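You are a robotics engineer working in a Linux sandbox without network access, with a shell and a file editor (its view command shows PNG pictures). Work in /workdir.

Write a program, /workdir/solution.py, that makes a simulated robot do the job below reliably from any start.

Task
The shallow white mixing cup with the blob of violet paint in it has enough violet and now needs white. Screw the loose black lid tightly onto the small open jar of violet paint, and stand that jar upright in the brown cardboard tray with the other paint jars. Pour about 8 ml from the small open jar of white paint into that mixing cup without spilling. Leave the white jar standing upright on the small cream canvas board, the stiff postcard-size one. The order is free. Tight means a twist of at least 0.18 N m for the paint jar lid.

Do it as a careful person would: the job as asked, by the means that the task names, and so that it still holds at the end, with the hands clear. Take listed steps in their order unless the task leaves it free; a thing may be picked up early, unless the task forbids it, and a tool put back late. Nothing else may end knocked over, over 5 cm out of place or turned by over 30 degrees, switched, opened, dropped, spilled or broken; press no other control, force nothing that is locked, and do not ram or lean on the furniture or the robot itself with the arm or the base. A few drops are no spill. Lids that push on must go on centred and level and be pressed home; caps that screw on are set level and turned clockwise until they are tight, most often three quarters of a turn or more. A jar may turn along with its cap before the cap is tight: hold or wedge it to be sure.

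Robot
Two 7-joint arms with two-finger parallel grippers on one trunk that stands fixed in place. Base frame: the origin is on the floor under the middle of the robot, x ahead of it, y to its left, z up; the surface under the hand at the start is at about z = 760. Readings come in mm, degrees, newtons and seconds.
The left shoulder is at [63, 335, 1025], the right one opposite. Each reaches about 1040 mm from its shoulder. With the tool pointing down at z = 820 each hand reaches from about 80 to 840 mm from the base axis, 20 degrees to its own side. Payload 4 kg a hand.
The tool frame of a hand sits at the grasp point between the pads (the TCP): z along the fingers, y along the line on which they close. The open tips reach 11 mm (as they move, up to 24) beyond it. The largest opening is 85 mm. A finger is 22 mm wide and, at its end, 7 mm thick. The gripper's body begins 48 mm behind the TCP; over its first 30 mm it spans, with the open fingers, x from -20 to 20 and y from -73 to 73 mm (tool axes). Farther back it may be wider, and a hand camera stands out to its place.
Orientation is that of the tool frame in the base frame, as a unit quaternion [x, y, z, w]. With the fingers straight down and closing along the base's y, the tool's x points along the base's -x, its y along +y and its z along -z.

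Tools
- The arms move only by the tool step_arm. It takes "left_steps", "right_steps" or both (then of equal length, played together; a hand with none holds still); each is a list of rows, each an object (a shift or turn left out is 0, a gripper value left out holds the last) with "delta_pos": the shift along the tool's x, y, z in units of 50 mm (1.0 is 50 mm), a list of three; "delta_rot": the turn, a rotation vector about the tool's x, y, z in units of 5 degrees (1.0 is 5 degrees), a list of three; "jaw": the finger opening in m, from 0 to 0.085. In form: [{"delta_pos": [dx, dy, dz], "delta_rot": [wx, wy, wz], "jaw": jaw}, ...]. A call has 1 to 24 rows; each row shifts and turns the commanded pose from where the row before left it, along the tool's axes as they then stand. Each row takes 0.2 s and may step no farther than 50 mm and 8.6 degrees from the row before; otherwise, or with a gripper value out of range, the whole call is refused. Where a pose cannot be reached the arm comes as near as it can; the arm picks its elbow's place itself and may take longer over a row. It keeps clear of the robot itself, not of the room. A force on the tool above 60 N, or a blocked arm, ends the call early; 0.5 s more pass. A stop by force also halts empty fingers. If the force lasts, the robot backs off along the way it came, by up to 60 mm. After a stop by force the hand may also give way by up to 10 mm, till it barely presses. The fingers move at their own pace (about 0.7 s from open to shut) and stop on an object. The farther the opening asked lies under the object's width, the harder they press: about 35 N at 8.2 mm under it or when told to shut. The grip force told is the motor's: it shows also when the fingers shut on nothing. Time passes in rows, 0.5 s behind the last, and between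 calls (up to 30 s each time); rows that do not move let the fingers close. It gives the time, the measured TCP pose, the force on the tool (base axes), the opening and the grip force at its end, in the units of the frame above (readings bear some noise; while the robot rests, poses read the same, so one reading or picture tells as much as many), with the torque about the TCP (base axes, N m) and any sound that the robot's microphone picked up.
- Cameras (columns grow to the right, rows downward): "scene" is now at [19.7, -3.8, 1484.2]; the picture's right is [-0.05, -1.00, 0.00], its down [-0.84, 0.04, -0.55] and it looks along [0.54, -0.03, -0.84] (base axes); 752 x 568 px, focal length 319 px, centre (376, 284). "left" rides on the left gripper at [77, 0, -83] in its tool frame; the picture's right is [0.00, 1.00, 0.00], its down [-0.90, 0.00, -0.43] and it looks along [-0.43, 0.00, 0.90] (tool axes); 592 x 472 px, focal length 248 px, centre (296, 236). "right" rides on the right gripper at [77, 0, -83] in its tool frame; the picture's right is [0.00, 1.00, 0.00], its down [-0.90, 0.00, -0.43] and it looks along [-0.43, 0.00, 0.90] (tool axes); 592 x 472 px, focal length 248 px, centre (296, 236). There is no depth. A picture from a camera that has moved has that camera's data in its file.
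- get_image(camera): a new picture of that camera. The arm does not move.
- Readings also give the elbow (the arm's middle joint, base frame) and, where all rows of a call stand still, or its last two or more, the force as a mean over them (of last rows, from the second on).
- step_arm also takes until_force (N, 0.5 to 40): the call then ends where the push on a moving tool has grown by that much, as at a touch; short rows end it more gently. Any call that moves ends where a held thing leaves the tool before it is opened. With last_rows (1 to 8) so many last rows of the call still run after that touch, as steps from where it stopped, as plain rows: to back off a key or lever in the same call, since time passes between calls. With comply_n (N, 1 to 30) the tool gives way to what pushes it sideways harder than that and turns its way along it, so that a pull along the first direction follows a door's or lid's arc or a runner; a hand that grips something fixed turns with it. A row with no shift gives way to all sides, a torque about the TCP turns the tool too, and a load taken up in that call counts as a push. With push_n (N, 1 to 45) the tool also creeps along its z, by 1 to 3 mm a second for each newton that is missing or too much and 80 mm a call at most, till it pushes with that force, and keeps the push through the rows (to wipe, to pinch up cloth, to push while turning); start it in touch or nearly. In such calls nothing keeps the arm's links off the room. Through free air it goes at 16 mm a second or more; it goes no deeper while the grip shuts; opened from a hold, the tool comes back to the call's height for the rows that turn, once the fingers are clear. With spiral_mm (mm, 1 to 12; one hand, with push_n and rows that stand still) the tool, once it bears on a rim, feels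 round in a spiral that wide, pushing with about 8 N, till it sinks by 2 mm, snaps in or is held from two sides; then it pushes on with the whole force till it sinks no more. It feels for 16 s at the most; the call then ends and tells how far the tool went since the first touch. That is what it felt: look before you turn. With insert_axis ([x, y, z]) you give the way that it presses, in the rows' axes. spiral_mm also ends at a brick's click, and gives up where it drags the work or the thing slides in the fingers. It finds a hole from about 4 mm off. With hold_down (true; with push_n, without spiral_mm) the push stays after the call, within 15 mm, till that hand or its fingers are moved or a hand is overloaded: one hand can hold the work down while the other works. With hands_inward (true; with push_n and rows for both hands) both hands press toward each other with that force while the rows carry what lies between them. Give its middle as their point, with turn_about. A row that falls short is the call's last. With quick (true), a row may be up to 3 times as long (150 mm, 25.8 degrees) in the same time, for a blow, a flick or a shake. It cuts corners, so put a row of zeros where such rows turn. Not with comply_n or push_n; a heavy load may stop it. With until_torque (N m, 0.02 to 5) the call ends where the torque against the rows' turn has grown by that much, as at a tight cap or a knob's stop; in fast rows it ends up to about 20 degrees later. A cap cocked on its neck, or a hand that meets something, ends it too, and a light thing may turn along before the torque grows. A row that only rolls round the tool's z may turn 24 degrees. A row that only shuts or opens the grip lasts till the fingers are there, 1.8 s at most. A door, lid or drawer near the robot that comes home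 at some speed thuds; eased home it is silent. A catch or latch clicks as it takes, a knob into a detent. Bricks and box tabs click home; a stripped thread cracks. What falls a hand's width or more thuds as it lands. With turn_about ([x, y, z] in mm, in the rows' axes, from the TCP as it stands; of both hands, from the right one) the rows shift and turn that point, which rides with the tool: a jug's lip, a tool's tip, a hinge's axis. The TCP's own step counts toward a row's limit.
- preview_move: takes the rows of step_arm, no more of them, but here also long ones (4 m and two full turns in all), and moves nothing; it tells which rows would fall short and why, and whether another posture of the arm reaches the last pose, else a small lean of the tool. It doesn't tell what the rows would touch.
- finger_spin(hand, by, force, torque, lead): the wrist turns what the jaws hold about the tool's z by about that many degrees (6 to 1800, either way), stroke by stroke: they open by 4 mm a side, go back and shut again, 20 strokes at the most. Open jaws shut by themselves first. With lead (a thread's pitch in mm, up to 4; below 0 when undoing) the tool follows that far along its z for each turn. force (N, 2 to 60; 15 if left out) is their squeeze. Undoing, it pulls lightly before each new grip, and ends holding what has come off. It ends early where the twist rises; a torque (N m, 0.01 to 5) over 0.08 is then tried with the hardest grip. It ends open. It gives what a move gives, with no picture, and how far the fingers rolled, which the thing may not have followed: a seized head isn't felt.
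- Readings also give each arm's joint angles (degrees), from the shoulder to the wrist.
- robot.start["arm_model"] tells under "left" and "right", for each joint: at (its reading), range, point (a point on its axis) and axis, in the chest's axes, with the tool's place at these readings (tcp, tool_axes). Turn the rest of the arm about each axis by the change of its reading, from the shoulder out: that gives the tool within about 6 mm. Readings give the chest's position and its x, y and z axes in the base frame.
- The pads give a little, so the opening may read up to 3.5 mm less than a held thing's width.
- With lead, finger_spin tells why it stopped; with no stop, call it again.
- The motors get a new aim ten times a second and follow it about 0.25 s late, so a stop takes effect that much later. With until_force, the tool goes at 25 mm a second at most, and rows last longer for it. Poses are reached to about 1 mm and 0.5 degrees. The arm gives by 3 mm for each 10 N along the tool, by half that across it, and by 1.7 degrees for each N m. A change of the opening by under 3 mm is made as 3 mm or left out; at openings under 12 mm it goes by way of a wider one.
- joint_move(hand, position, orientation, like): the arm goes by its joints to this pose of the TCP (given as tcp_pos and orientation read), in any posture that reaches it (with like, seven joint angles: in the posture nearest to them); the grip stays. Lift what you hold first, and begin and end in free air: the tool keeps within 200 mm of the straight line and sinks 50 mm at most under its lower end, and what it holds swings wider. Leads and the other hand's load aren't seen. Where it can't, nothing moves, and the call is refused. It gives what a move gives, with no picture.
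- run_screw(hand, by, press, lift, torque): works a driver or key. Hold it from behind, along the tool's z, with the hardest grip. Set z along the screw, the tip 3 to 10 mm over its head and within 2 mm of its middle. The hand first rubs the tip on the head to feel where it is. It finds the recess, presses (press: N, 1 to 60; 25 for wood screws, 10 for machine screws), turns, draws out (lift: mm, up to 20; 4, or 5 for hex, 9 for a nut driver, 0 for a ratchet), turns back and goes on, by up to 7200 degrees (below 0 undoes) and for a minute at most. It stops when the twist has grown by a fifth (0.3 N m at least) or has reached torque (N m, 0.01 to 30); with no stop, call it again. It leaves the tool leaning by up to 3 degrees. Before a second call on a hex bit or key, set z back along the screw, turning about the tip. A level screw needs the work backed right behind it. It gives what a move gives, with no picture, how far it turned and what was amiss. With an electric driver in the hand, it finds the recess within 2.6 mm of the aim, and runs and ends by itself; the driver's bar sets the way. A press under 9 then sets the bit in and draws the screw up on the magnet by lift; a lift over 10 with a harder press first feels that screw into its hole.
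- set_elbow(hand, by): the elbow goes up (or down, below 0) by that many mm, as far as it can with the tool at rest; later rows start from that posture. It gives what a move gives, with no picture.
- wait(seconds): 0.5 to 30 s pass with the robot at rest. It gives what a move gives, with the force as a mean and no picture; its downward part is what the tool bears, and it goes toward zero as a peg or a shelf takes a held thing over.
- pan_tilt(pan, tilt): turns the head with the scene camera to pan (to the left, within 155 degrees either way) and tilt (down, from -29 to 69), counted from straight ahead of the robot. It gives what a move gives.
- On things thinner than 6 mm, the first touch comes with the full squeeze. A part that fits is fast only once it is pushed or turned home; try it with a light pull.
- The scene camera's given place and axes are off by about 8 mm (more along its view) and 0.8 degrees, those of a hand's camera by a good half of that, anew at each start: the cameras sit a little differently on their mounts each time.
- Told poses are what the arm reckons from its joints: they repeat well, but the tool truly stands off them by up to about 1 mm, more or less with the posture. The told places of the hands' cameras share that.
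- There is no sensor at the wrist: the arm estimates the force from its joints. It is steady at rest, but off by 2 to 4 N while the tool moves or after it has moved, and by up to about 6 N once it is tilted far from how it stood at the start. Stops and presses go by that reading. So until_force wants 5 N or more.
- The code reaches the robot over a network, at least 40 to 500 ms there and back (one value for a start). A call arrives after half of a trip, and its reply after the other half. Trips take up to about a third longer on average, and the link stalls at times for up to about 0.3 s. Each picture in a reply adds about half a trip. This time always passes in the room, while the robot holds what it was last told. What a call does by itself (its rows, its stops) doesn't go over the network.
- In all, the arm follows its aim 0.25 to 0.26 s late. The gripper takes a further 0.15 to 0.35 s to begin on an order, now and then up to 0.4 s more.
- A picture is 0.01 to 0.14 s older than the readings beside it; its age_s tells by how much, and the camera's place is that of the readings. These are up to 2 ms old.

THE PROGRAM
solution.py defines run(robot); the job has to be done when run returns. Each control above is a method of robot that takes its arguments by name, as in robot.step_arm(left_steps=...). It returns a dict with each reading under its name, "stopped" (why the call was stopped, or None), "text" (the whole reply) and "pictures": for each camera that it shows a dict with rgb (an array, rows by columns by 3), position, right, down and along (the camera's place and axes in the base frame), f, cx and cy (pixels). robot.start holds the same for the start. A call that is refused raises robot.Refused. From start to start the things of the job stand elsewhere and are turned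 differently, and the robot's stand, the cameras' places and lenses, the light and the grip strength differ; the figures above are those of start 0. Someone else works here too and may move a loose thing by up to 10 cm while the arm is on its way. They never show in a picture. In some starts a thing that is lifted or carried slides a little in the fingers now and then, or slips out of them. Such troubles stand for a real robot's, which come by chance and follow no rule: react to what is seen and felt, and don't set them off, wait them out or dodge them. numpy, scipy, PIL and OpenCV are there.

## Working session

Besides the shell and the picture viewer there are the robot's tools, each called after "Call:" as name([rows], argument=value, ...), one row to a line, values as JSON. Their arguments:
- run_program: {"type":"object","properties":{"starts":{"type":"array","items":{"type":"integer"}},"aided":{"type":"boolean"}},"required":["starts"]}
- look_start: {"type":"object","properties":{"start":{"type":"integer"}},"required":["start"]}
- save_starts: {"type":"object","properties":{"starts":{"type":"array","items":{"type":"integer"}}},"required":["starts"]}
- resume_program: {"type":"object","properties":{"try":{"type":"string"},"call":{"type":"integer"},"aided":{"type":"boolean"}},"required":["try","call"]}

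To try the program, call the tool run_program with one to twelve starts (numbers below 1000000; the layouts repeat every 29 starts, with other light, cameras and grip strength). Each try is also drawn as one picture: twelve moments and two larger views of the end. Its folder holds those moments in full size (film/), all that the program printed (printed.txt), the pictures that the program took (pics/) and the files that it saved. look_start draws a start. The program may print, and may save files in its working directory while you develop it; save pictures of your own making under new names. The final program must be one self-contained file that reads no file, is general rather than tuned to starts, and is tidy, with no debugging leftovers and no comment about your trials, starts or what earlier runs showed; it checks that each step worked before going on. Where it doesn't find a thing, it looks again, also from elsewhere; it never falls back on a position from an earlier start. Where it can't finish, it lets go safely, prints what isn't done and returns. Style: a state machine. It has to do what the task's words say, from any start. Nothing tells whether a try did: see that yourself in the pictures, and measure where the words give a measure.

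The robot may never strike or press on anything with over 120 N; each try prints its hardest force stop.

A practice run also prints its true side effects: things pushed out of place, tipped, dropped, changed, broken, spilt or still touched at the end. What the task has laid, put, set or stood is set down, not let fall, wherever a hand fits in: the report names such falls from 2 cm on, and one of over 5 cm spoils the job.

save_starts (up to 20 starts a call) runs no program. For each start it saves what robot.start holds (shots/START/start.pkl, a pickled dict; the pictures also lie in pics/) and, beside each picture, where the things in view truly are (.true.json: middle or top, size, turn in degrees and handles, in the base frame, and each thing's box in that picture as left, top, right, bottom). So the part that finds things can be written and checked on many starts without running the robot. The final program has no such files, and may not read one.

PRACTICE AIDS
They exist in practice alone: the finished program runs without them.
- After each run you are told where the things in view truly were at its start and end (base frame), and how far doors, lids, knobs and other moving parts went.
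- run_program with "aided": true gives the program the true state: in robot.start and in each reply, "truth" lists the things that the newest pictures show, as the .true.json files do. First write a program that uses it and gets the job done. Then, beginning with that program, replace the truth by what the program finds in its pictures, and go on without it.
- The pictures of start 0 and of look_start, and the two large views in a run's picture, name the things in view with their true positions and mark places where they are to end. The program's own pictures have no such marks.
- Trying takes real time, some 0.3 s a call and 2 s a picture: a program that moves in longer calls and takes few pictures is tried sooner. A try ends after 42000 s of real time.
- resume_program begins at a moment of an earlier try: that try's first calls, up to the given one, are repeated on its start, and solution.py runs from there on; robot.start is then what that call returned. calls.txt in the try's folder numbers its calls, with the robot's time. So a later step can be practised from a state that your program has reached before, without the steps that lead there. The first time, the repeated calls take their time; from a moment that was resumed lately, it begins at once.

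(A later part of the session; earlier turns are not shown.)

View /tmp/a.png

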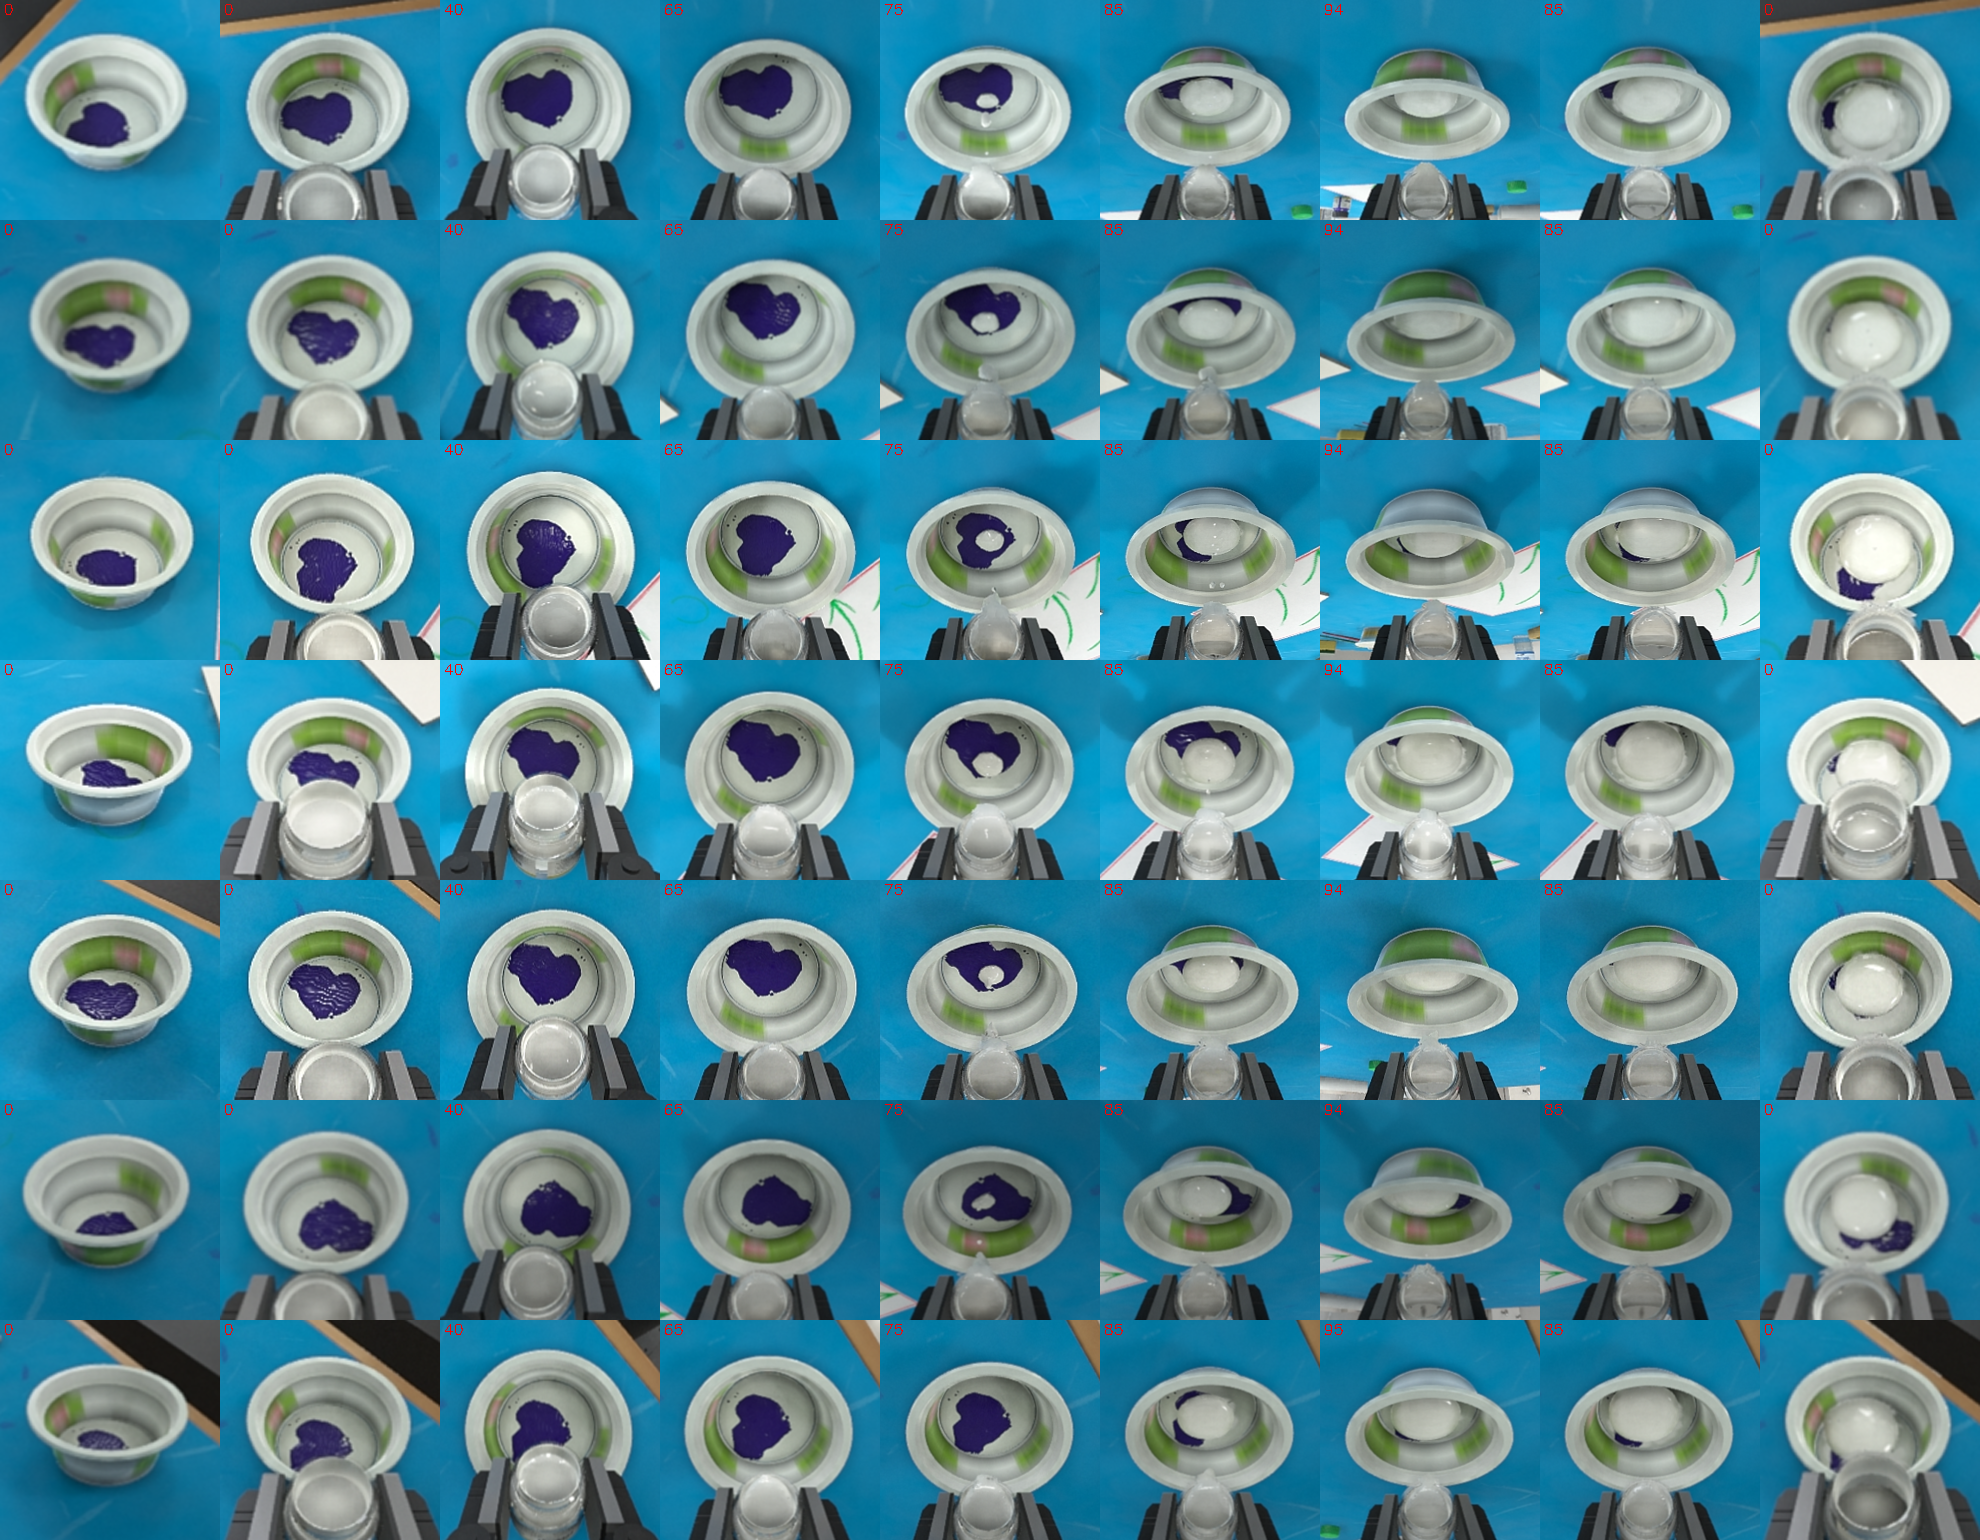

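```bash
cd /workdir && wc -l src/*.py && cat src/a_head.py src/b_vision.py
```

```text
  106 src/a_head.py
  385 src/b_vision.py
   78 src/c_arm.py
  272 src/d_plan.py
  155 src/e_body.py
  583 src/f_job.py
 1579 total
"""Cap the violet paint jar and put it in the tray; pour white paint into the mixing cup.

The right hand holds the violet jar on the table while the left hand screws the lid on.
The left hand then stands that jar in the tray, pours from the white jar while its camera
measures the pool in the cup, and leaves the white jar on the canvas board.

Lengths are in mm and angles in degrees, but for postures (joint angles, in radians). A pose
is a pair (position, rotation matrix) in the base frame. A stance is (x, y, height over the
table, azimuth, lean): where the foot of the thing in hand is, and how the fingers point.
Most geometry takes whole arrays of these.
"""
from collections import Counter, namedtuple

import cv2
import numpy as np
from scipy import ndimage
from scipy.optimize import least_squares
from scipy.spatial.transform import Rotation

TABLE = 760.0
UP = np.array([0.0, 0.0, 1.0])
HANDS = ("left", "right")
OTHER = {"left": "right", "right": "left"}
WRIST = 309.5  # from the TCP back to the middle of the wrist
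LIMB = 50.0  # radius of the arm

# Round things as stacks of circles (radius, height), boxes as (length, width, height).
JAR = np.array([(15.7, 0), (15.7, 4), (15.7, 9), (15.5, 14), (15.2, 19), (14.5, 24),
                (12.0, 29), (11.5, 34), (11.0, 38)])
LID = np.array([(14.5, 0), (14.3, 5), (13.8, 10)])
CAPPED = np.vstack([JAR[:6], LID + (0, 29.5)])
CUP = np.array([(29.0, 0), (32.0, 10), (36.0, 20), (42.5, 28), (42.5, 30)])
ROUND = {"violet": JAR, "white": JAR, "capped": CAPPED, "lid": LID, "upturned": LID, "cup": CUP}
BOXES = {"tray": (215.0, 110.0, 18.0), "board": (150.0, 100.0, 4.0)}
NAMES = {"violet": "violet jar", "white": "white jar", "capped": "capped violet jar", "lid": "lid",
         "upturned": "upturned lid", "cup": "mixing cup", "tray": "tray", "board": "canvas board"}


class Setback(Exception):
    """A step did not work; the job looks at the table afresh and goes on from there."""


# ------------------------------------------------------------------------------ geometry

def heading(azimuth):
    """Level unit vectors at these azimuths."""
    a = np.radians(azimuth)
    return np.stack([np.cos(a), np.sin(a), np.zeros_like(a)], -1)


def azimuth_of(vector):
    return np.degrees(np.arctan2(vector[..., 1], vector[..., 0]))


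def tool_axes(azimuth, lean):
    """Fingers leaning from straight down toward the azimuth, with the camera on that side."""
    ahead = heading(azimuth)
    lean = np.radians(np.asarray(lean, float))[..., None]
    z = np.sin(lean) * ahead - np.cos(lean) * UP
    x = np.cos(lean) * ahead + np.sin(lean) * UP
    return np.stack([x, np.cross(z, x), z], -1)


def turned(rotvec):
    return Rotation.from_rotvec(rotvec).as_matrix()


def turn_between(first, second):
    """Rotation vector (radians, base axes) that takes one orientation to another."""
    return Rotation.from_matrix(second @ np.swapaxes(first, -1, -2)).as_rotvec()


def at_height(xy, height):
    """Points that lie so high over the table."""
    xy = np.asarray(xy, float)[..., :2]
    return np.concatenate([xy, np.zeros_like(xy[..., :1]) + TABLE + height], -1)


def length(vector):
    return np.linalg.norm(vector, axis=-1)


def tip_depth(opening):
    """How far the fingertips reach beyond the TCP at this opening."""
    return 24.0 - 57.0 + np.sqrt(57.0 ** 2 - (opening / 2 - 6.0) ** 2)


def disc(diameter):
    size = int(diameter) | 1
    return cv2.getStructuringElement(cv2.MORPH_ELLIPSE, (size, size))


def opened(mask, diameter):
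    return cv2.morphologyEx(mask.astype(np.uint8), cv2.MORPH_OPEN, disc(diameter)) > 0


def grown(mask, diameter):
    return cv2.dilate(mask.astype(np.uint8), disc(diameter)) > 0


def grid(low, high, step):
    """Array [i, j] of the points (x_i, y_j) between two corners."""
    axes = [np.arange(a, b + step / 2, step) for a, b in zip(low, high)]
    return np.stack(np.meshgrid(*axes, indexing="ij"), -1)


# -------------------------------------------------------------------------------- vision

# Straight outline edges of the open gripper's one half, in the tool frame.
GRIPPER_EDGES = np.array([
    [(12.2, -71.8, -53.1), (11.7, -73.9, -41.3)], [(7.2, -64.3, -32.9), (7.6, -59.1, -31.3)],
    [(6.8, -55.9, -24.3), (6.9, -55.6, -6.7)], [(10.7, -46.6, 7.3), (10.3, -42.7, 7.7)],
    [(4.6, -42.5, 10.5), (-6.5, -42.5, 10.5)], [(-10.9, -42.5, 2.9), (-10.9, -42.5, -25.2)],
    [(10.6, -15.4, -48.9), (10.6, -9.2, -48.9)], [(10.5, -8.7, -48.7), (10.6, -3.7, -49.9)]])
TABLE_AREA = ((150.0, -440.0), (1070.0, 480.0))


def pixels(image, uv):
    """Bilinear samples of an image at the points uv; zero outside it."""
    flat = np.clip(np.nan_to_num(uv.reshape(-1, 2), nan=-9), -9, 9999).astype(np.float32)
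    count = len(flat)
    sheet = np.resize(flat, (count // 1024 + 1, 1024, 2))
    values = cv2.remap(image, sheet, None, cv2.INTER_LINEAR)
    return values.reshape(-1, *image.shape[2:])[:count].reshape(uv.shape[:-1] + image.shape[2:])


def peaks(strength, offsets):
    """Offset and height of each row's highest peak; the height is 0 if it lies at an end."""
    rows = np.arange(len(strength))
    best = strength.argmax(1)
    k = np.clip(best, 1, len(offsets) - 2)
    before, top, after = strength[rows, k - 1], strength[rows, k], strength[rows, k + 1]
    shift = np.clip(0.5 * (before - after) / np.minimum(before - 2 * top + after, -1e-6), -1, 1)
    return offsets[k] + shift * (offsets[1] - offsets[0]), top * (best == k)


def told_camera(picture):
    """The camera's pose as the robot tells it; the axes are right, down and along."""
    axes = np.column_stack([picture["right"], picture["down"], picture["along"]])
    return np.array(picture["position"], float), Rotation.from_matrix(axes).as_matrix()


def calibrate_mount(pictures, mount):
    """A hand camera's true pose in the tool frame, from where the open gripper shows."""
    edges = np.concatenate([GRIPPER_EDGES, (GRIPPER_EDGES * (1, -1, 1))[:, ::-1]])
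    share = np.linspace(0.08, 0.92, 6)[:, None]
    points = (edges[:, None, 0] * (1 - share) + edges[:, None, 1] * share).reshape(-1, 3)
    greys = [cv2.GaussianBlur(p["rgb"].max(2).astype(np.float32), (0, 0), 0.8) for p in pictures]
    focal, centre = pictures[0]["f"], np.array([pictures[0]["cx"], pictures[0]["cy"]]) - 0.5
    last = np.array(greys[0].shape[::-1]) - 1

    def pose(error):
        return mount[0] + error[:3], turned(np.radians(error[3:])) @ mount[1]

    def project(where, error):
        place, axes = pose(error)
        local = (where - place) @ axes
        return centre + focal * local[..., :2] / local[..., 2:]

    def pictured(uv, margin):
        return np.all((uv > margin) & (uv < last - margin), -1)

    error = np.zeros(6)
    along = project(edges[:, 1], error) - project(edges[:, 0], error)
    outward = np.repeat(along[:, ::-1] * (1, -1) / length(along)[:, None], len(share), 0)
    shifts = np.mgrid[-12:13, -12:13, -14:15:2].reshape(3, -1).T
    uv = project(points - shifts[:, None], error)
    contrast = 0
    for grey in greys:
        inner, outer = pixels(grey, uv - 2 * outward), pixels(grey, uv + 2 * outward)
        contrast += np.clip((outer - inner) / (outer + inner + 20), -0.1, 0.35)
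    error[:3] = shifts[np.where(pictured(uv, 2), contrast, 0.15 * len(greys)).sum(1).argmax()]
    for reach in (4, 3, 2):
        start = project(points, error)
        offsets = np.arange(-reach, reach + 0.1, 0.5)
        line = start[:, None] + outward[:, None] * offsets[:, None]
        step = 0.5 * outward[:, None]
        found = [peaks(pixels(g, line + step) - pixels(g, line - step), offsets) for g in greys]

        def misfit(e):
            moved = ((project(points, e) - start) * outward).sum(1)
            each = [(offset - moved) * (height > 10) * pictured(start, reach + 1)
                    for offset, height in found]
            return np.concatenate(each + [e[3:] * np.sqrt(len(greys))])

        error = least_squares(misfit, error, loss="cauchy", f_scale=0.4).x
    return pose(error)


class View:
    """A picture with its camera's pose, its colour classes, and the robot masked out."""

    def __init__(self, picture, camera, hidden=()):
        self.place, self.axes = camera
        self.focal = picture["f"]
        self.centre = np.array([picture["cx"], picture["cy"]]) - 0.5
        self.rgb = cv2.GaussianBlur(picture["rgb"].astype(np.float32) / 255, (0, 0), 0.6)
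        seen = np.ones(self.rgb.shape[:2], np.uint8)
        for solid in hidden:
            ahead = solid[(solid - self.place) @ self.axes[:, 2] > 5]
            if len(ahead) > 2:
                hull = cv2.convexHull(self.project(ahead).round().astype(np.int32))
                cv2.fillConvexPoly(seen, hull, 0)
        seen = seen > 0
        hue, saturation, value = cv2.split(cv2.cvtColor(self.rgb, cv2.COLOR_RGB2HSV))
        table = (abs(hue - 197) < 16) & (saturation > 0.62) & (value > 0.1)
        self.level = np.median(value[table & seen]) if (table & seen).sum() > 500 else 0.65
        value = value / self.level
        brown = (abs(hue - 40) < 20) & (saturation > 0.27) & (value > 0.12)
        dark = (saturation < 0.42) & (value < 0.52) & ~brown
        classes = {
            "seen": seen,
            "table": table,
            "bare": table & (saturation > 0.8),
            "pale": (saturation < 0.3) & (value > 0.56),
            "violet": (abs(hue - 258) < 27) & (saturation > 0.35),
            "brown": brown,
            "dark": dark,
            "grey": dark | (saturation < 0.25) & (value < 0.8),
        }
        self.mask = {name: (mask & seen).astype(np.float32) for name, mask in classes.items()}
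        # Tint, which a shadow leaves as it is, and a little brightness.
        total = self.rgb.sum(2, keepdims=True) + 0.1 * self.level
        self.tone = np.dstack([self.rgb / total, 0.16 * np.log(total)])

    def project(self, points):
        local = (points - self.place) @ self.axes
        return self.centre + self.focal * local[..., :2] / np.maximum(local[..., 2:], 1e-3)

    def sample(self, image, xy, height=0.0):
        """What an image of this view shows at points so high over the table."""
        return pixels(image, self.project(at_height(xy, height)))

    def share(self, colour, xy, height=0.0):
        return self.sample(self.mask[colour], xy, height)

    def spread(self, height):
        """By how much a level shape at this height looks larger on the table behind it."""
        above = self.place[2] - TABLE
        return above / np.maximum(above - height, 1.0)

    def behind(self, xy, height):
        """The point of the table that a raised point hides."""
        return self.place[:2] + (xy - self.place[:2]) * np.asarray(self.spread(height))[..., None]

    def grain(self, xy):
        """About how many mm of the table a pixel covers there."""
        ray = at_height(xy, 0) - self.place
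        return length(ray) / self.focal * np.sqrt(length(ray) / abs(ray[..., 2]))


def round_outline(view, xy, circles, count=36):
    """Outline of an upright round thing as thrown on the table: points and outward normals."""
    centres = view.behind(np.asarray(xy)[..., None, :], circles[:, 1])
    radii = circles[:, 0] * view.spread(circles[:, 1])
    middle = (centres[..., :1, :] + centres[..., -1:, :]) / 2
    rays = heading(np.arange(count) * 360 / count)[:, :2]
    along = np.einsum("...ci,ri->...rc", centres - middle, rays)
    half_chord = (radii ** 2 - ((centres - middle) ** 2).sum(-1))[..., None, :] + along ** 2
    reach = np.where(half_chord > 0, along + np.sqrt(np.maximum(half_chord, 0)), 0)
    points = middle + reach.max(-1)[..., None] * rays
    normals = points - np.take_along_axis(centres, reach.argmax(-1)[..., None], -2)
    return points, normals / length(normals)[..., None]


def box_outline(view, place, size, count=14):
    """The same for a box at place = (x, y, yaw)."""
    points, normals = [], []
    for side in range(4):
        normal, along = heading(place[2] + 90.0 * np.array([side, side + 1]))[:, :2]
        middle = place[:2] + normal * size[side % 2] / 2
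        line = middle + np.outer(np.linspace(-0.44, 0.44, count) * size[1 - side % 2], along)
        faces_camera = (view.place[:2] - middle) @ normal > 0
        points.append(view.behind(line, 0.0 if faces_camera else size[2]))
        normals.append(np.tile(normal, (count, 1)))
    return np.concatenate(points), np.concatenate(normals)


def outline(view, kind, place):
    if kind in BOXES:
        return box_outline(view, place, BOXES[kind])
    return round_outline(view, place, ROUND[kind])


def fit_outline(view, shape, guess, reaches=(7.0, 3.5, 2.0), image=None, least=0.05):
    """Move the outline shape(parameters) onto the picture's edges.

    Gives the parameters, the share of the visible outline that lies on an edge, and the
    share of the outline that is visible.
    """
    image = view.tone if image is None else image
    best = np.array(guess, float)
    for reach in reaches:
        start, normals = shape(best)
        grain = view.grain(start.mean(0))
        offsets = np.linspace(-1, 1, 21) * (reach + grain)
        line = start[:, None] + normals[:, None] * offsets[:, None]
        step = 1.2 * grain * normals[:, None]
        change = length(view.sample(image, line + step) - view.sample(image, line - step))
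        offset, height = peaks(change * (1 - 0.4 * np.linspace(-1, 1, 21) ** 2), offsets)
        visible = np.minimum(view.share("seen", line + step), view.share("seen", line - step))
        visible = visible.min(1) > 0.99
        weight = visible * (height > least) * np.minimum(height / (3 * least), 1)
        before = best

        def misfit(p):
            moved = ((shape(p)[0] - start) * normals).sum(1)
            return np.r_[(offset - moved) * weight, 0.05 * (p - before)]

        fit = least_squares(misfit, best, loss="soft_l1", f_scale=0.5 * grain, diff_step=1e-5)
        best = fit.x
    close = abs(fit.fun[:len(weight)]) < (1.0 + grain) * weight
    return best, close.sum() / max(visible.sum(), 1), visible.mean()


def round_likeness(view, kind, xy):
    """How much this view shows that round thing at the points xy (0 to 1), and its weight."""
    circles = ROUND[kind]
    top = circles[-1, 1]
    points, normals = round_outline(view, xy, circles, 24)
    gap = 2.0 + 1.2 * view.grain(xy)[:, None, None]
    inner, outer = points - gap * normals, points + gap * normals
    visible = view.share("seen", inner) * view.share("seen", outer) > 0.99

    def around(values):
        return (values * visible).sum(1) / np.maximum(visible.sum(1), 1)

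    def patch(colour, radius, height):
        spots = np.concatenate([heading(np.arange(0, 360, 45) + 22 * k)[:, :2] * radius * k / 2
                                for k in (1, 2)])
        where = xy[:, None] + spots
        return (view.share(colour, where, height).sum(1)
                / np.maximum(view.share("seen", where, height).sum(1), 4))

    contrast = length(view.sample(view.tone, inner) - view.sample(view.tone, outer))
    edge = around(np.clip(contrast / 0.12, 0, 1))
    if kind == "cup":
        rim = around(view.share("pale", inner) * (1 - view.share("pale", outer)))
        score = (rim + edge) / 2 * np.minimum(patch("violet", 20, 2) / 0.12, 1)
    elif kind == "violet":
        score = patch("violet", 9, top) * (1 - around(view.share("violet", outer))) * (1 + edge) / 2
    elif kind == "white":
        plain = around(np.maximum(view.share("table", outer), view.share("pale", outer)))
        body = 1 - around(view.share("table", inner))
        score = patch("pale", 9, top) * patch("pale", 8, top / 2) ** 0.5 * edge * plain * body
    elif kind == "upturned":
        inside, outside = (around(np.maximum(view.share("dark", ring), view.share("violet", ring)))
                           for ring in (inner, outer))
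        score = patch("violet", 6, 3) * inside * (1 - outside) * edge
    else:
        # Seen from straight above, a black lid has a sheen all over but for its edge.
        rim = view.share("dark", xy[:, None] + 12 * heading(np.arange(0, 360, 30))[:, :2], top - 1)
        black = patch("grey", 9, top) * np.minimum(rim.mean(1) / 0.8, 1)
        score = black * (1 - around(view.share("dark", outer))) * edge
        if kind == "lid":
            score = score * around(view.share("dark", inner)) ** 0.5
    weight = np.clip(visible.mean(1) * 2.5 - 1, 0, 1) * view.share("seen", xy, top)
    return score, weight / view.grain(xy)


def round_candidates(views, kind, cells):
    """Those of the cells where a round thing may stand, and its likeness there."""
    colour = {"white": "pale", "cup": "pale", "lid": "grey", "capped": "grey"}.get(kind, "violet")
    radius, top = ROUND[kind][-1]
    probes = heading(np.arange(0, 360, 60))[:, :2] * (radius - 6)
    promising = np.zeros(len(cells), bool)
    for view in views:
        promising |= view.share(colour, cells[:, None] + probes, top).sum(1) > 3.5
    cells = cells[promising]
    if not len(cells):
        return cells, np.zeros(0)
    scores, weights = np.stack([round_likeness(view, kind, cells) for view in views], 1)
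    return cells, (scores * weights).sum(0) / (weights.sum(0) + 0.03)


def find_round(views, kind, area, step, allowed):
    """The likeliest place of a round thing in the area, and its likeness."""
    cells = grid(*area, step).reshape(-1, 2)
    cells, likeness = round_candidates(views, kind, cells[allowed(cells)])
    return (cells[likeness.argmax()], likeness.max()) if len(cells) else (None, 0.0)


def find_box(views, kind, area, step, allowed):
    """The likeliest (x, y, yaw) of the tray or the board in the area, and its likeness."""
    long, wide, high = BOXES[kind]
    reach = step * np.ceil((np.hypot(long, wide) / 2 + 15) / step)
    cells = grid(np.subtract(area[0], reach), np.add(area[1], reach), step)
    layers = 0
    for view in views:
        if kind == "tray":
            own, fill = view.mask["brown"], view.mask["seen"] - view.mask["table"]
        else:
            rough = cv2.morphologyEx(view.rgb.min(2), cv2.MORPH_GRADIENT, disc(3)) / view.level
            own, fill = view.mask["pale"], view.mask["pale"] * (rough < 0.14)
        image = np.dstack([own, fill, view.mask["table"], view.mask["seen"]])
        layers = layers + view.sample(image, cells, high / 2) / view.grain(cells)[..., None] ** 3
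    layers = (layers / (layers[..., 3:] + 1e-3)).astype(np.float32)
    wanted = allowed(cells) & np.all((cells >= area[0]) & (cells <= area[1]), -1)
    offsets = grid((-reach, -reach), (reach, reach), step)

    def means(region):
        """Shares of its own colour, of its filling and of table in that region round each cell."""
        sums = cv2.filter2D(layers, -1, (region / region.sum()).astype(np.float32))
        return np.moveaxis(sums[..., :3] / np.maximum(sums[..., 3:], 0.3), -1, 0)

    best = (None, 0.0)
    for yaw in np.arange(0.0, 180.0, 6.0):
        u, v = np.moveaxis(offsets @ heading([yaw, yaw + 90])[:, :2].T, -1, 0)
        beyond = np.maximum(abs(u) - long / 2, abs(v) - wide / 2)
        inner, outer = abs(beyond + 9) < 6, abs(beyond - 8) < 5
        rim, about, fill = means(inner), means(outer), means(beyond < -12)[1]
        if kind == "tray":
            score = (rim[0] - about[0]) * fill
        else:
            # A sheet of paper fits three of the board's sides, but never both long ones.
            ends = [means(outer & (sign * v > wide / 2))[0] for sign in (1, -1)]
            score = (rim[0] - about[0]) * (1 - np.maximum(*ends) ** 3) * fill ** 3
        score = score * np.minimum(about[2] / 0.4, 1) * wanted
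        if score.max() > best[1]:
            best = (np.r_[cells.reshape(-1, 2)[score.argmax()], yaw], score.max())
    return best


def box_axes(place):
    """Rows along the length and the width of a box at place = (x, y, yaw)."""
    return heading([place[2], place[2] + 90])[:, :2]


def beyond_edge(kind, place, xy):
    """How far points lie outside a thing's footprint (below zero: inside)."""
    offset = xy[..., :2] - place[:2]
    if kind in ROUND:
        return length(offset) - ROUND[kind][:, 0].max()
    local = abs(offset @ box_axes(place).T)
    local = local - np.array(BOXES[kind][:2]) / 2
    return length(np.maximum(local, 0)) + np.minimum(local.max(-1), 0)


def find(views, kind, known, near=None, within=0.0):
    """Where a thing is, on the whole table or near a point; None if the views don't show it."""
    area = TABLE_AREA if near is None else (near[:2] - within, near[:2] + within)

    def allowed(cells):
        free = np.ones(cells.shape[:-1], bool)
        for other, place in known.items():
            if other not in (kind, "board"):
                free &= beyond_edge(other, place, cells) > 8
        return free

    search = find_box if kind in BOXES else find_round
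    place, likeness = search(views, kind, area, 4.0 if near is None else 3.0, allowed)
    if likeness < 0.4:
        return None
    view = max(views, key=lambda v: v.share("seen", outline(v, kind, place)[0]).mean() ** 3
               / v.grain(place[:2]))
    return fit_outline(view, lambda p: outline(view, kind, p), place)[0]


def jars_in_tray(views, tray):
    """Where capped jars stand in the tray, in its own axes."""
    local = grid((-94, -42), (94, 42), 2.0).reshape(-1, 2)
    spots, likeness = round_candidates(views, "capped", tray[:2] + local @ box_axes(tray))
    jars = []
    while likeness.max(initial=0) > 0.25:
        apart = length(spots - spots[likeness.argmax()])
        near = (apart < 8) & (likeness > 0.8 * likeness.max())
        jars.append(np.average(spots[near], 0, likeness[near]))
        likeness = likeness * (apart > 28)
    return (np.reshape(jars, (-1, 2)) - tray[:2]) @ box_axes(tray).T


def arc(view, xy, radius, height, azimuths):
    """Part of a level circle as thrown on the table: points and outward normals."""
    normals = heading(azimuths)[:, :2]
    return view.behind(xy + radius * normals, height), normals


def lid_in_hand(view, foot, axes):
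    """Where the held lid's middle is, from the arc of its lower edge that faces the camera."""
    azimuths = azimuth_of(axes[:, 0]) + np.linspace(-62, 62, 25)
    return fit_outline(view, lambda p: arc(view, p, LID[0, 0], foot[2] - TABLE, azimuths),
                       foot[:2], (6.0, 2.0, 1.0))[0]


def mouth_of_jar(view, guess):
    """Where the middle of the violet jar's mouth is, from the paint inside its rim."""
    green_lack = (view.rgb[..., 2] - view.rgb[..., 1]) / (view.rgb[..., 2] + 0.05 * view.level)
    return fit_outline(view, lambda p: arc(view, p, 10.5, JAR[-1, 1], np.arange(0.0, 360.0, 10.0)),
                       guess, (2.5, 1.0), green_lack[..., None] * (1, 0, 0.0))[0]
```

```bash
cd /workdir && cat src/c_arm.py src/d_plan.py
```

```text
# ---------------------------------------------------------------------------- kinematics

class Arm:
    """One arm's kinematics, for whole arrays of postures (joint angles in radians)."""

    def __init__(self, start, hand):
        model = start["arm_model"][hand]
        origin, chest = np.array(start["chest position"]), np.array(start["chest axes"])
        self.zero = np.radians(model["at"])
        self.low, self.high = np.radians(model["range"]).T
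        self.points = origin + np.array(model["point"]) @ chest
        axes = np.array(model["axis"]) @ chest
        self.axes = axes / length(axes)[:, None]
        self.tcp = origin + np.array(model["tcp"]) @ chest
        self.tool = Rotation.from_matrix((np.array(model["tool_axes"]) @ chest).T).as_matrix()

    def forward(self, posture):
        """The tool's pose, and a point and the axis of each joint."""
        turn = np.broadcast_to(np.eye(3), posture.shape[:-1] + (3, 3))
        shift = np.zeros(posture.shape[:-1] + (3,))
        points, axes = [], []
        for k, (point, axis) in enumerate(zip(self.points, self.axes)):
            points.append(turn @ point + shift)
            axes.append(turn @ axis)
            angle = (posture[..., k] - self.zero[k])[..., None, None]
            cross = np.cross(np.eye(3), axis)
            turn = turn @ (np.eye(3) + np.sin(angle) * cross + (1 - np.cos(angle)) * cross @ cross)
            shift = points[-1] - turn @ point
        return (turn @ self.tcp + shift, turn @ self.tool), np.stack(points, -2), np.stack(axes, -2)

    def toward(self, posture, pose, free=1.0):
        """One least-motion step toward a pose, as the robot's rows take it."""
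        (place, tool), points, axes = self.forward(posture)
        twist = np.cross(tool, pose[1], axis=-2).sum(-1) / 2
        miss = np.concatenate([(pose[0] - place) / 1000, twist], -1)
        rates = np.concatenate([np.cross(axes, (place[:, None] - points) / 1000), axes], -1)
        rates = rates * np.reshape(free, (-1, 1))
        square = np.swapaxes(rates, 1, 2) @ rates + 2e-5 * np.eye(6)
        step = (rates @ np.linalg.solve(square, miss[..., None]))[..., 0]
        return posture + step / np.maximum(abs(step).max(1, keepdims=True) / 0.6, 1)

    def miss(self, posture, pose):
        """How far the tool is from a pose, with a turn counted at a lever of 150 mm."""
        place, tool = self.forward(posture)[0]
        return length(place - pose[0]) + 150 * length(tool - pose[1]).max(-1)

    def postures(self, pose):
        """Postures with the elbow up that reach each of these poses, and their pose's index."""
        swivels = np.radians([-75, -50, -25, 0, 25, 50, 75])
        index = np.repeat(np.arange(len(pose[0])), len(swivels))
        posture = np.tile(np.radians([0, 35, 0, 90, 0, 50, 0]), (len(index), 1))
        posture[:, 2] = np.tile(swivels, len(pose[0]))
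        wrist = pose[0] - WRIST * pose[1][..., 2] - self.points[0]
        posture[:, 0] = -np.radians(azimuth_of(wrist))[index] - 0.7 * posture[:, 2]
        for flipped in (False, True):
            if flipped:
                twin = posture * (1, 1, 1, 1, 1, -1, 1) + (0, 0, 0, 0, np.pi, 0, np.pi)
                posture, index = np.vstack([posture, twin]), np.tile(index, 2)
            aim = pose[0][index], pose[1][index]
            for _ in range(6 if flipped else 26):
                posture = self.toward(posture, aim, free=(1, 1, 0, 1, 1, 1, 1))
        posture = (posture + np.pi) % (2 * np.pi) - np.pi
        good = (self.miss(posture, aim) < 2) & (self.slack(posture) > 5) & (posture[:, 1] > -0.5)
        return posture[good], index[good]

    def slack(self, posture):
        """Degrees left to the nearest joint limit."""
        return np.degrees(np.minimum(posture - self.low, self.high - posture).min(-1))

    def balls(self, posture):
        """Centres of balls of radius LIMB along the arm, from above the elbow to the gripper."""
        (place, tool), points, _ = self.forward(posture)
        shoulder, elbow, wrist = points[..., 1, :], points[..., 3, :], points[..., 5, :]
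        return np.stack([0.3 * shoulder + 0.7 * elbow]
                        + [elbow + share * (wrist - elbow) for share in (0, 0.33, 0.67, 1)]
                        + [place - back * tool[..., 2] for back in (230, 160)], -2)


# ------------------------------------------------------------------------------ planning

CELL = 5.0
CELLS = grid((-100.0, -750.0), (1150.0, 750.0), CELL)
AZIMUTHS = np.arange(-180.0, 180.0, 10.0)
CARRY_HEIGHTS = np.array([15.0, 35.0, 55.0, 75.0, 105.0, 145.0])
TRAVEL_HEIGHT = 190.0
CLUTTER_LEVELS = np.array([14.0, 24.0, 36.0, 50.0, 70.0, 95.0, 125.0])

# The lean it is taken with, the thing's foot in the tool frame, the opening on the way to it.
Grip = namedtuple("Grip", "lean foot opening")
BARE = Grip(0.0, np.zeros(3), 85.0)
# Ways to work at one place (an array [way, step] of stances), and what speaks against each.
Stop = namedtuple("Stop", "ways costs")
Plan = namedtuple("Plan", "cost grip posture ways heights")


def make_grip(lean, height, depth, opening):
    """A grip whose axis meets the thing's axis at that height, so far beyond the TCP."""
    return Grip(lean, np.array([0, 0, depth]) - height * UP @ tool_axes(0.0, lean), opening)


def tipped(grip, before, after):
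    """The grip on a thing tipped forward by a right angle; its middle is so high before, after."""
    middle = grip.foot + before * UP @ tool_axes(0.0, grip.lean)
    return Grip(grip.lean - 90, middle - after * UP @ tool_axes(0.0, grip.lean - 90), grip.opening)


def stances(xy, height, azimuth, lean):
    x, y = np.moveaxis(np.asarray(xy, float)[..., :2], -1, 0)
    return np.stack(np.broadcast_arrays(x, y, height, azimuth, lean), -1)


def raised(stance, by):
    return stance + np.multiply.outer(by, (0, 0, 1, 0, 0))


def pose_of(stance, grip):
    axes = tool_axes(stance[..., 3], stance[..., 4])
    return stance[..., :3] + TABLE * UP - axes @ grip.foot, axes


def stance_of(pose, grip):
    place, axes = pose
    azimuth = azimuth_of(axes[:, 1]) + 90
    lean = np.degrees(np.arctan2(axes[:, 2] @ heading(azimuth), -axes[2, 2]))
    return np.r_[place + axes @ grip.foot - TABLE * UP, azimuth, lean]


def hovering(stance, grip):
    """The stance above and behind this one from which the arm may travel freely."""
    rise = np.maximum(TABLE + TRAVEL_HEIGHT - pose_of(stance, grip)[0][..., 2], 0)
    above = raised(stance, rise)
    back = 0.4 * rise * np.sin(np.radians(stance[..., 4]))
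    above[..., :3] -= back[..., None] * heading(stance[..., 3])
    return above


def around(spots, height, leans, costs=0.0):
    """A stop at any of these spots, from any side, with one lean or several in turn."""
    ways = stances(np.reshape(spots, (-1, 1, 1, 2)), height, AZIMUTHS[:, None], np.ravel(leans))
    costs = np.broadcast_to(np.reshape(costs, (-1, 1)), ways.shape[:2])
    return Stop(ways.reshape(-1, *ways.shape[2:]), costs.ravel())


def lookout(target, grip):
    """A stop from which the hand's camera sees the target beyond the fingers."""
    spots = target[:2] - 140 * heading(AZIMUTHS)[:, :2]
    ways = stances(spots, CARRY_HEIGHTS[:4, None], AZIMUTHS, grip.lean).reshape(-1, 1, 5)
    return Stop(ways, ways[:, 0, 2] / 60)


def hand_balls(opening):
    """Balls (x, y, z, radius) in the tool frame that fill the hand and the wrist."""
    tip, half = tip_depth(opening), opening / 2
    side = np.array([(6, half + 4, tip - 6, 6), (-6, half + 4, tip - 6, 6),
                     (4, half + 6, tip - 20, 8), (-4, half + 6, tip - 20, 8),
                     (0, half + 10, tip - 38, 13),
                     (0, half + 18, tip - 56, 18), (0, 50, -68, 22), (-34, 18, -92, 20)])
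    middle = [(0, 0, -66, 22), (0, 0, -112, 48), (77, 0, -88, 26)]
    middle += [(0, 0, -back, LIMB - 4) for back in (160, 210, 260, WRIST)]
    return np.vstack([side, side * (1, -1, 1, 1), middle])


def load_balls(kind, grip):
    """The same for a thing in the hand."""
    up = UP @ tool_axes(0.0, grip.lean)
    radius, top = ROUND[kind][:, 0].max(), ROUND[kind][-1, 1]
    rim = heading(np.arange(0.0, 360.0, 60.0)) @ tool_axes(0.0, grip.lean) * (radius - 6)
    balls = np.c_[grip.foot + rim + 5 * up, np.full(len(rim), 6.0)]
    return np.vstack([balls, np.r_[grip.foot + max(top - 14, 5) * up, min(radius, top / 2)]])


def penalty(margin, enough):
    """Nothing for enough margin, ever more for less, and infinite for next to none."""
    share = np.clip(margin / enough, 0.01, 1)
    return np.where(share > 0.1, 1 / share - 1, np.inf)


def cell_of(xy):
    """Index into arrays like CELLS of the cells that these points lie in."""
    index = np.rint((xy[..., :2] - CELLS[0, 0]) / CELL).astype(int)
    return tuple(np.moveaxis(np.clip(index, 0, np.array(CELLS.shape[:2]) - 1), -1, 0))


def edge_height(views, region, plain):
    """The first level at which a broad thing's edge no longer hides the plain table behind it."""
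    edge = CELLS[region & ~ndimage.binary_erosion(region)]
    for height in CLUTTER_LEVELS:
        bare = []
        for view in views:
            foot = view.behind(edge, height)
            telling = plain[cell_of(foot)] & (view.share("seen", foot) > 0.99)
            bare += list(view.share("bare", foot)[telling & (view.grain(foot) < 3.2)])
        if len(bare) > 10 and np.mean(bare) > 0.6:
            break
    return height


def clutter_heights(views, known):
    """Heights of the things that play no part in the job, and where there is paper.

    A thing may stand wherever no view shows bare table. That tells little of how high a
    broad thing is, so sheets and shallow tubs are judged by their edges.
    """
    def shown(colour, height=0.0):
        return np.max([view.share(colour, CELLS, height) for view in views], 0) > 0.6

    bare = shown("bare")
    top = np.zeros(bare.shape, np.uint8)
    outline_cells = np.argwhere(opened(bare, 5))[:, ::-1].astype(np.int32)
    if len(outline_cells):
        cv2.fillConvexPoly(top, cv2.convexHull(outline_cells), 1)
    covered = ~grown(top == 0, 7) & ~bare
    pale = covered & grown(shown("pale"), 11)
    broad = opened(pale, 95 / CELL)
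    broad = grown(broad, 60 / CELL) & pale
    for kind, place in known.items():
        covered &= beyond_edge(kind, place, CELLS) > 10
    solid = ndimage.binary_opening(covered, np.ones((2, 2)))
    heights = np.zeros(bare.shape)
    for height in CLUTTER_LEVELS:
        heights[solid] = height
        solid &= ~shown("bare", height)
    regions, count = ndimage.label(broad & covered)
    for region in regions == np.arange(1, count + 1)[:, None, None]:
        height = edge_height(views, region, ~grown(~bare, 3))
        heights[region] = np.minimum(heights[region], height + 8 if height > 14 else 0)
    return heights, broad & (heights == 0)


class Room:
    """Distances to everything that stands on or about the table."""

    def __init__(self, heights):
        x, y = np.moveaxis(CELLS, -1, 0)
        heights = np.where((x > 660) & (abs(y) > 360) | (x > 1080), 450.0, heights)
        heights[np.hypot(x, y) < 50] = 800.0
        heights[np.hypot(x - 60, abs(y) - 330) < 55] = 320.0
        levels = np.arange(81, dtype=np.float32)[:, None, None] ** 2 / 8
        self.field = np.full((len(levels),) + heights.shape, np.inf, np.float32)
        for height in np.unique(heights[heights > 0]):
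            aside = CELL * cv2.distanceTransform((heights < height).astype(np.uint8), cv2.DIST_L2, 5)
            above = np.maximum(levels - np.float32(height), 0)
            np.minimum(self.field, np.maximum(aside - 2, 0) ** 2 + above ** 2, out=self.field)
        self.field = np.sqrt(self.field)

    def distance(self, points):
        level = np.sqrt(8 * np.maximum(points[..., 2:] - TABLE, 0))
        index = np.concatenate([level, (points[..., :2] - CELLS[0, 0]) / CELL], -1)
        index = np.clip(np.rint(index).astype(int), 0, np.array(self.field.shape) - 1)
        return self.field[index[..., 0], index[..., 1], index[..., 2]]

    def clearance(self, pose, balls):
        centres = pose[0][..., None, :] + balls[:, :3] @ np.swapaxes(pose[1], -1, -2)
        return (self.distance(centres) - balls[:, 3]).min(-1)


class Planner:
    """Chooses, for one arm, from which side to work at each stop and in which posture."""

    def __init__(self, arm, posture, room, other_arm):
        self.arm, self.posture, self.room, self.other_arm = arm, posture, room, other_arm

    def arm_margins(self, postures):
        """Slack of the joints, and room around the limbs."""
        balls = self.arm.balls(postures)
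        to_room = np.minimum(self.room.distance(balls), balls[..., 2] - TABLE)[:, :4].min(1)
        to_other = length(balls[:, :, None] - self.other_arm).min((1, 2)) - LIMB
        return np.stack([self.arm.slack(postures), np.minimum(to_room, to_other) - LIMB], 1)

    def follow(self, postures, path, grip):
        """Where these postures end after their paths [path, step], and the cost of that."""
        margins, swing = self.arm_margins(postures), 0.0
        for first, last in zip(np.moveaxis(path, 1, 0), np.moveaxis(path, 1, 0)[1:]):
            steps = int(np.ceil(abs((last - first) / (45, 45, 45, 12, 12)).max()))
            for step in range(1, steps + 1):
                pose = pose_of(first + (last - first) * step / steps, grip)
                before, postures = postures, self.arm.toward(self.arm.toward(postures, pose), pose)
                swing = swing + (abs(postures - before).max(1)) ** 2
                margins = np.minimum(margins, self.arm_margins(postures))
                margins[self.arm.miss(postures, pose) > 10] = 0
        return postures, penalty(margins - (4, 0), (22, 70)).sum(1) + 0.3 * swing

    def entry_cost(self, postures):
        """Cost of going to these postures by the joints."""
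        margin = np.inf
        for share in np.linspace(0.15, 1, 8):
            between = self.posture + share * (postures - self.posture)
            hand = self.room.clearance(self.arm.forward(between)[0], hand_balls(85.0))
            margin = np.minimum(margin, np.minimum(hand, self.arm_margins(between)[:, 1]))
        return np.minimum(penalty(margin, 50), 8) + 0.1 * abs(postures - self.posture).sum(1)

    def crossing(self, start, end, grip, balls):
        """The best height to carry at between these stances, and its cost."""
        line = start[:, None] + (end - start)[:, None] * np.linspace(0, 1, 24)[:, None]
        heights = np.maximum(CARRY_HEIGHTS[:, None], np.maximum(start[:, 2], end[:, 2]))
        line[..., 2] = 0
        place, axes = pose_of(line, grip)
        costs = np.array([penalty(self.room.clearance((place + h[:, None, None] * UP, axes), balls)
                                  .min(1), 18) + h / 150 for h in heights])
        return np.take_along_axis(heights, costs.argmin(0)[None], 0)[0], costs.min(0)

    def plan(self, stops, grip, load=None, start=None):
        """The cheapest way through the stops, or None.

        From a start stance the hand goes on as it stands; else it comes in by its joints.
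        """
        balls = hand_balls(grip.opening)
        if load:
            balls = np.vstack([balls, load_balls(load, grip)])
        postures, ends, costs = self.posture[None], start, np.zeros(1)
        entries, trails = [None], [[]]
        for stop in stops:
            pose = pose_of(stop.ways, grip)
            own = stop.costs + penalty(self.room.clearance(pose, balls).min(1), 18)
            reach = length(pose[0] - WRIST * pose[1][..., 2] - self.arm.points[1])
            own = own + penalty(np.minimum(reach - 255, 742 - reach).min(1), 40)
            order = np.argsort(own, kind="stable")[:np.isfinite(own).sum()]
            usable = order[np.unique(stop.ways[order, 0, 3], return_index=True)[1]]
            if not len(usable):
                return None
            ways, own = stop.ways[usable], own[usable]
            if ends is None:
                above = hovering(ways[:, 0], grip)
                postures, way = self.arm.postures(pose_of(above, grip))
                entries, trails = list(postures), [[]] * len(way)
                parent, heights = np.arange(len(way)), above[way, 2]
                costs, path = self.entry_cost(postures), np.hstack([above[way, None], ways[way]])
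            else:
                parent, way = np.indices((len(costs), len(ways))).reshape(2, -1)
                first, work = np.reshape(ends, (-1, 5))[parent], ways[way]
                work[..., 3] += 360 * np.round((first[:, 3] - work[:, 0, 3]) / 360)[:, None]
                heights, crossing = self.crossing(first, work[:, 0], grip, balls)
                turn = abs(work[:, 0, 3] - first[:, 3])
                costs = costs[parent] + crossing + np.where(turn < 160, turn / 200, np.inf)
                corners = [first, raised(first, heights - first[:, 2]),
                           raised(work[:, 0], heights - work[:, 0, 2])]
                path = np.hstack([np.stack(corners, 1), work])
            if not len(way):
                return None
            postures, strain = self.follow(postures[parent], path, grip)
            costs = costs + own[way] + strain
            best = [k for k in np.argsort(costs)[:40] if np.isfinite(costs[k])]
            if not best:
                return None
            entries = [entries[parent[k]] for k in best]
            trails = [trails[parent[k]] + [(ways[way[k]], heights[k])] for k in best]
            postures, ends, costs = postures[best], path[best, -1], costs[best]
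        return Plan(costs[0], grip, entries[0], *zip(*trails[0]))
```

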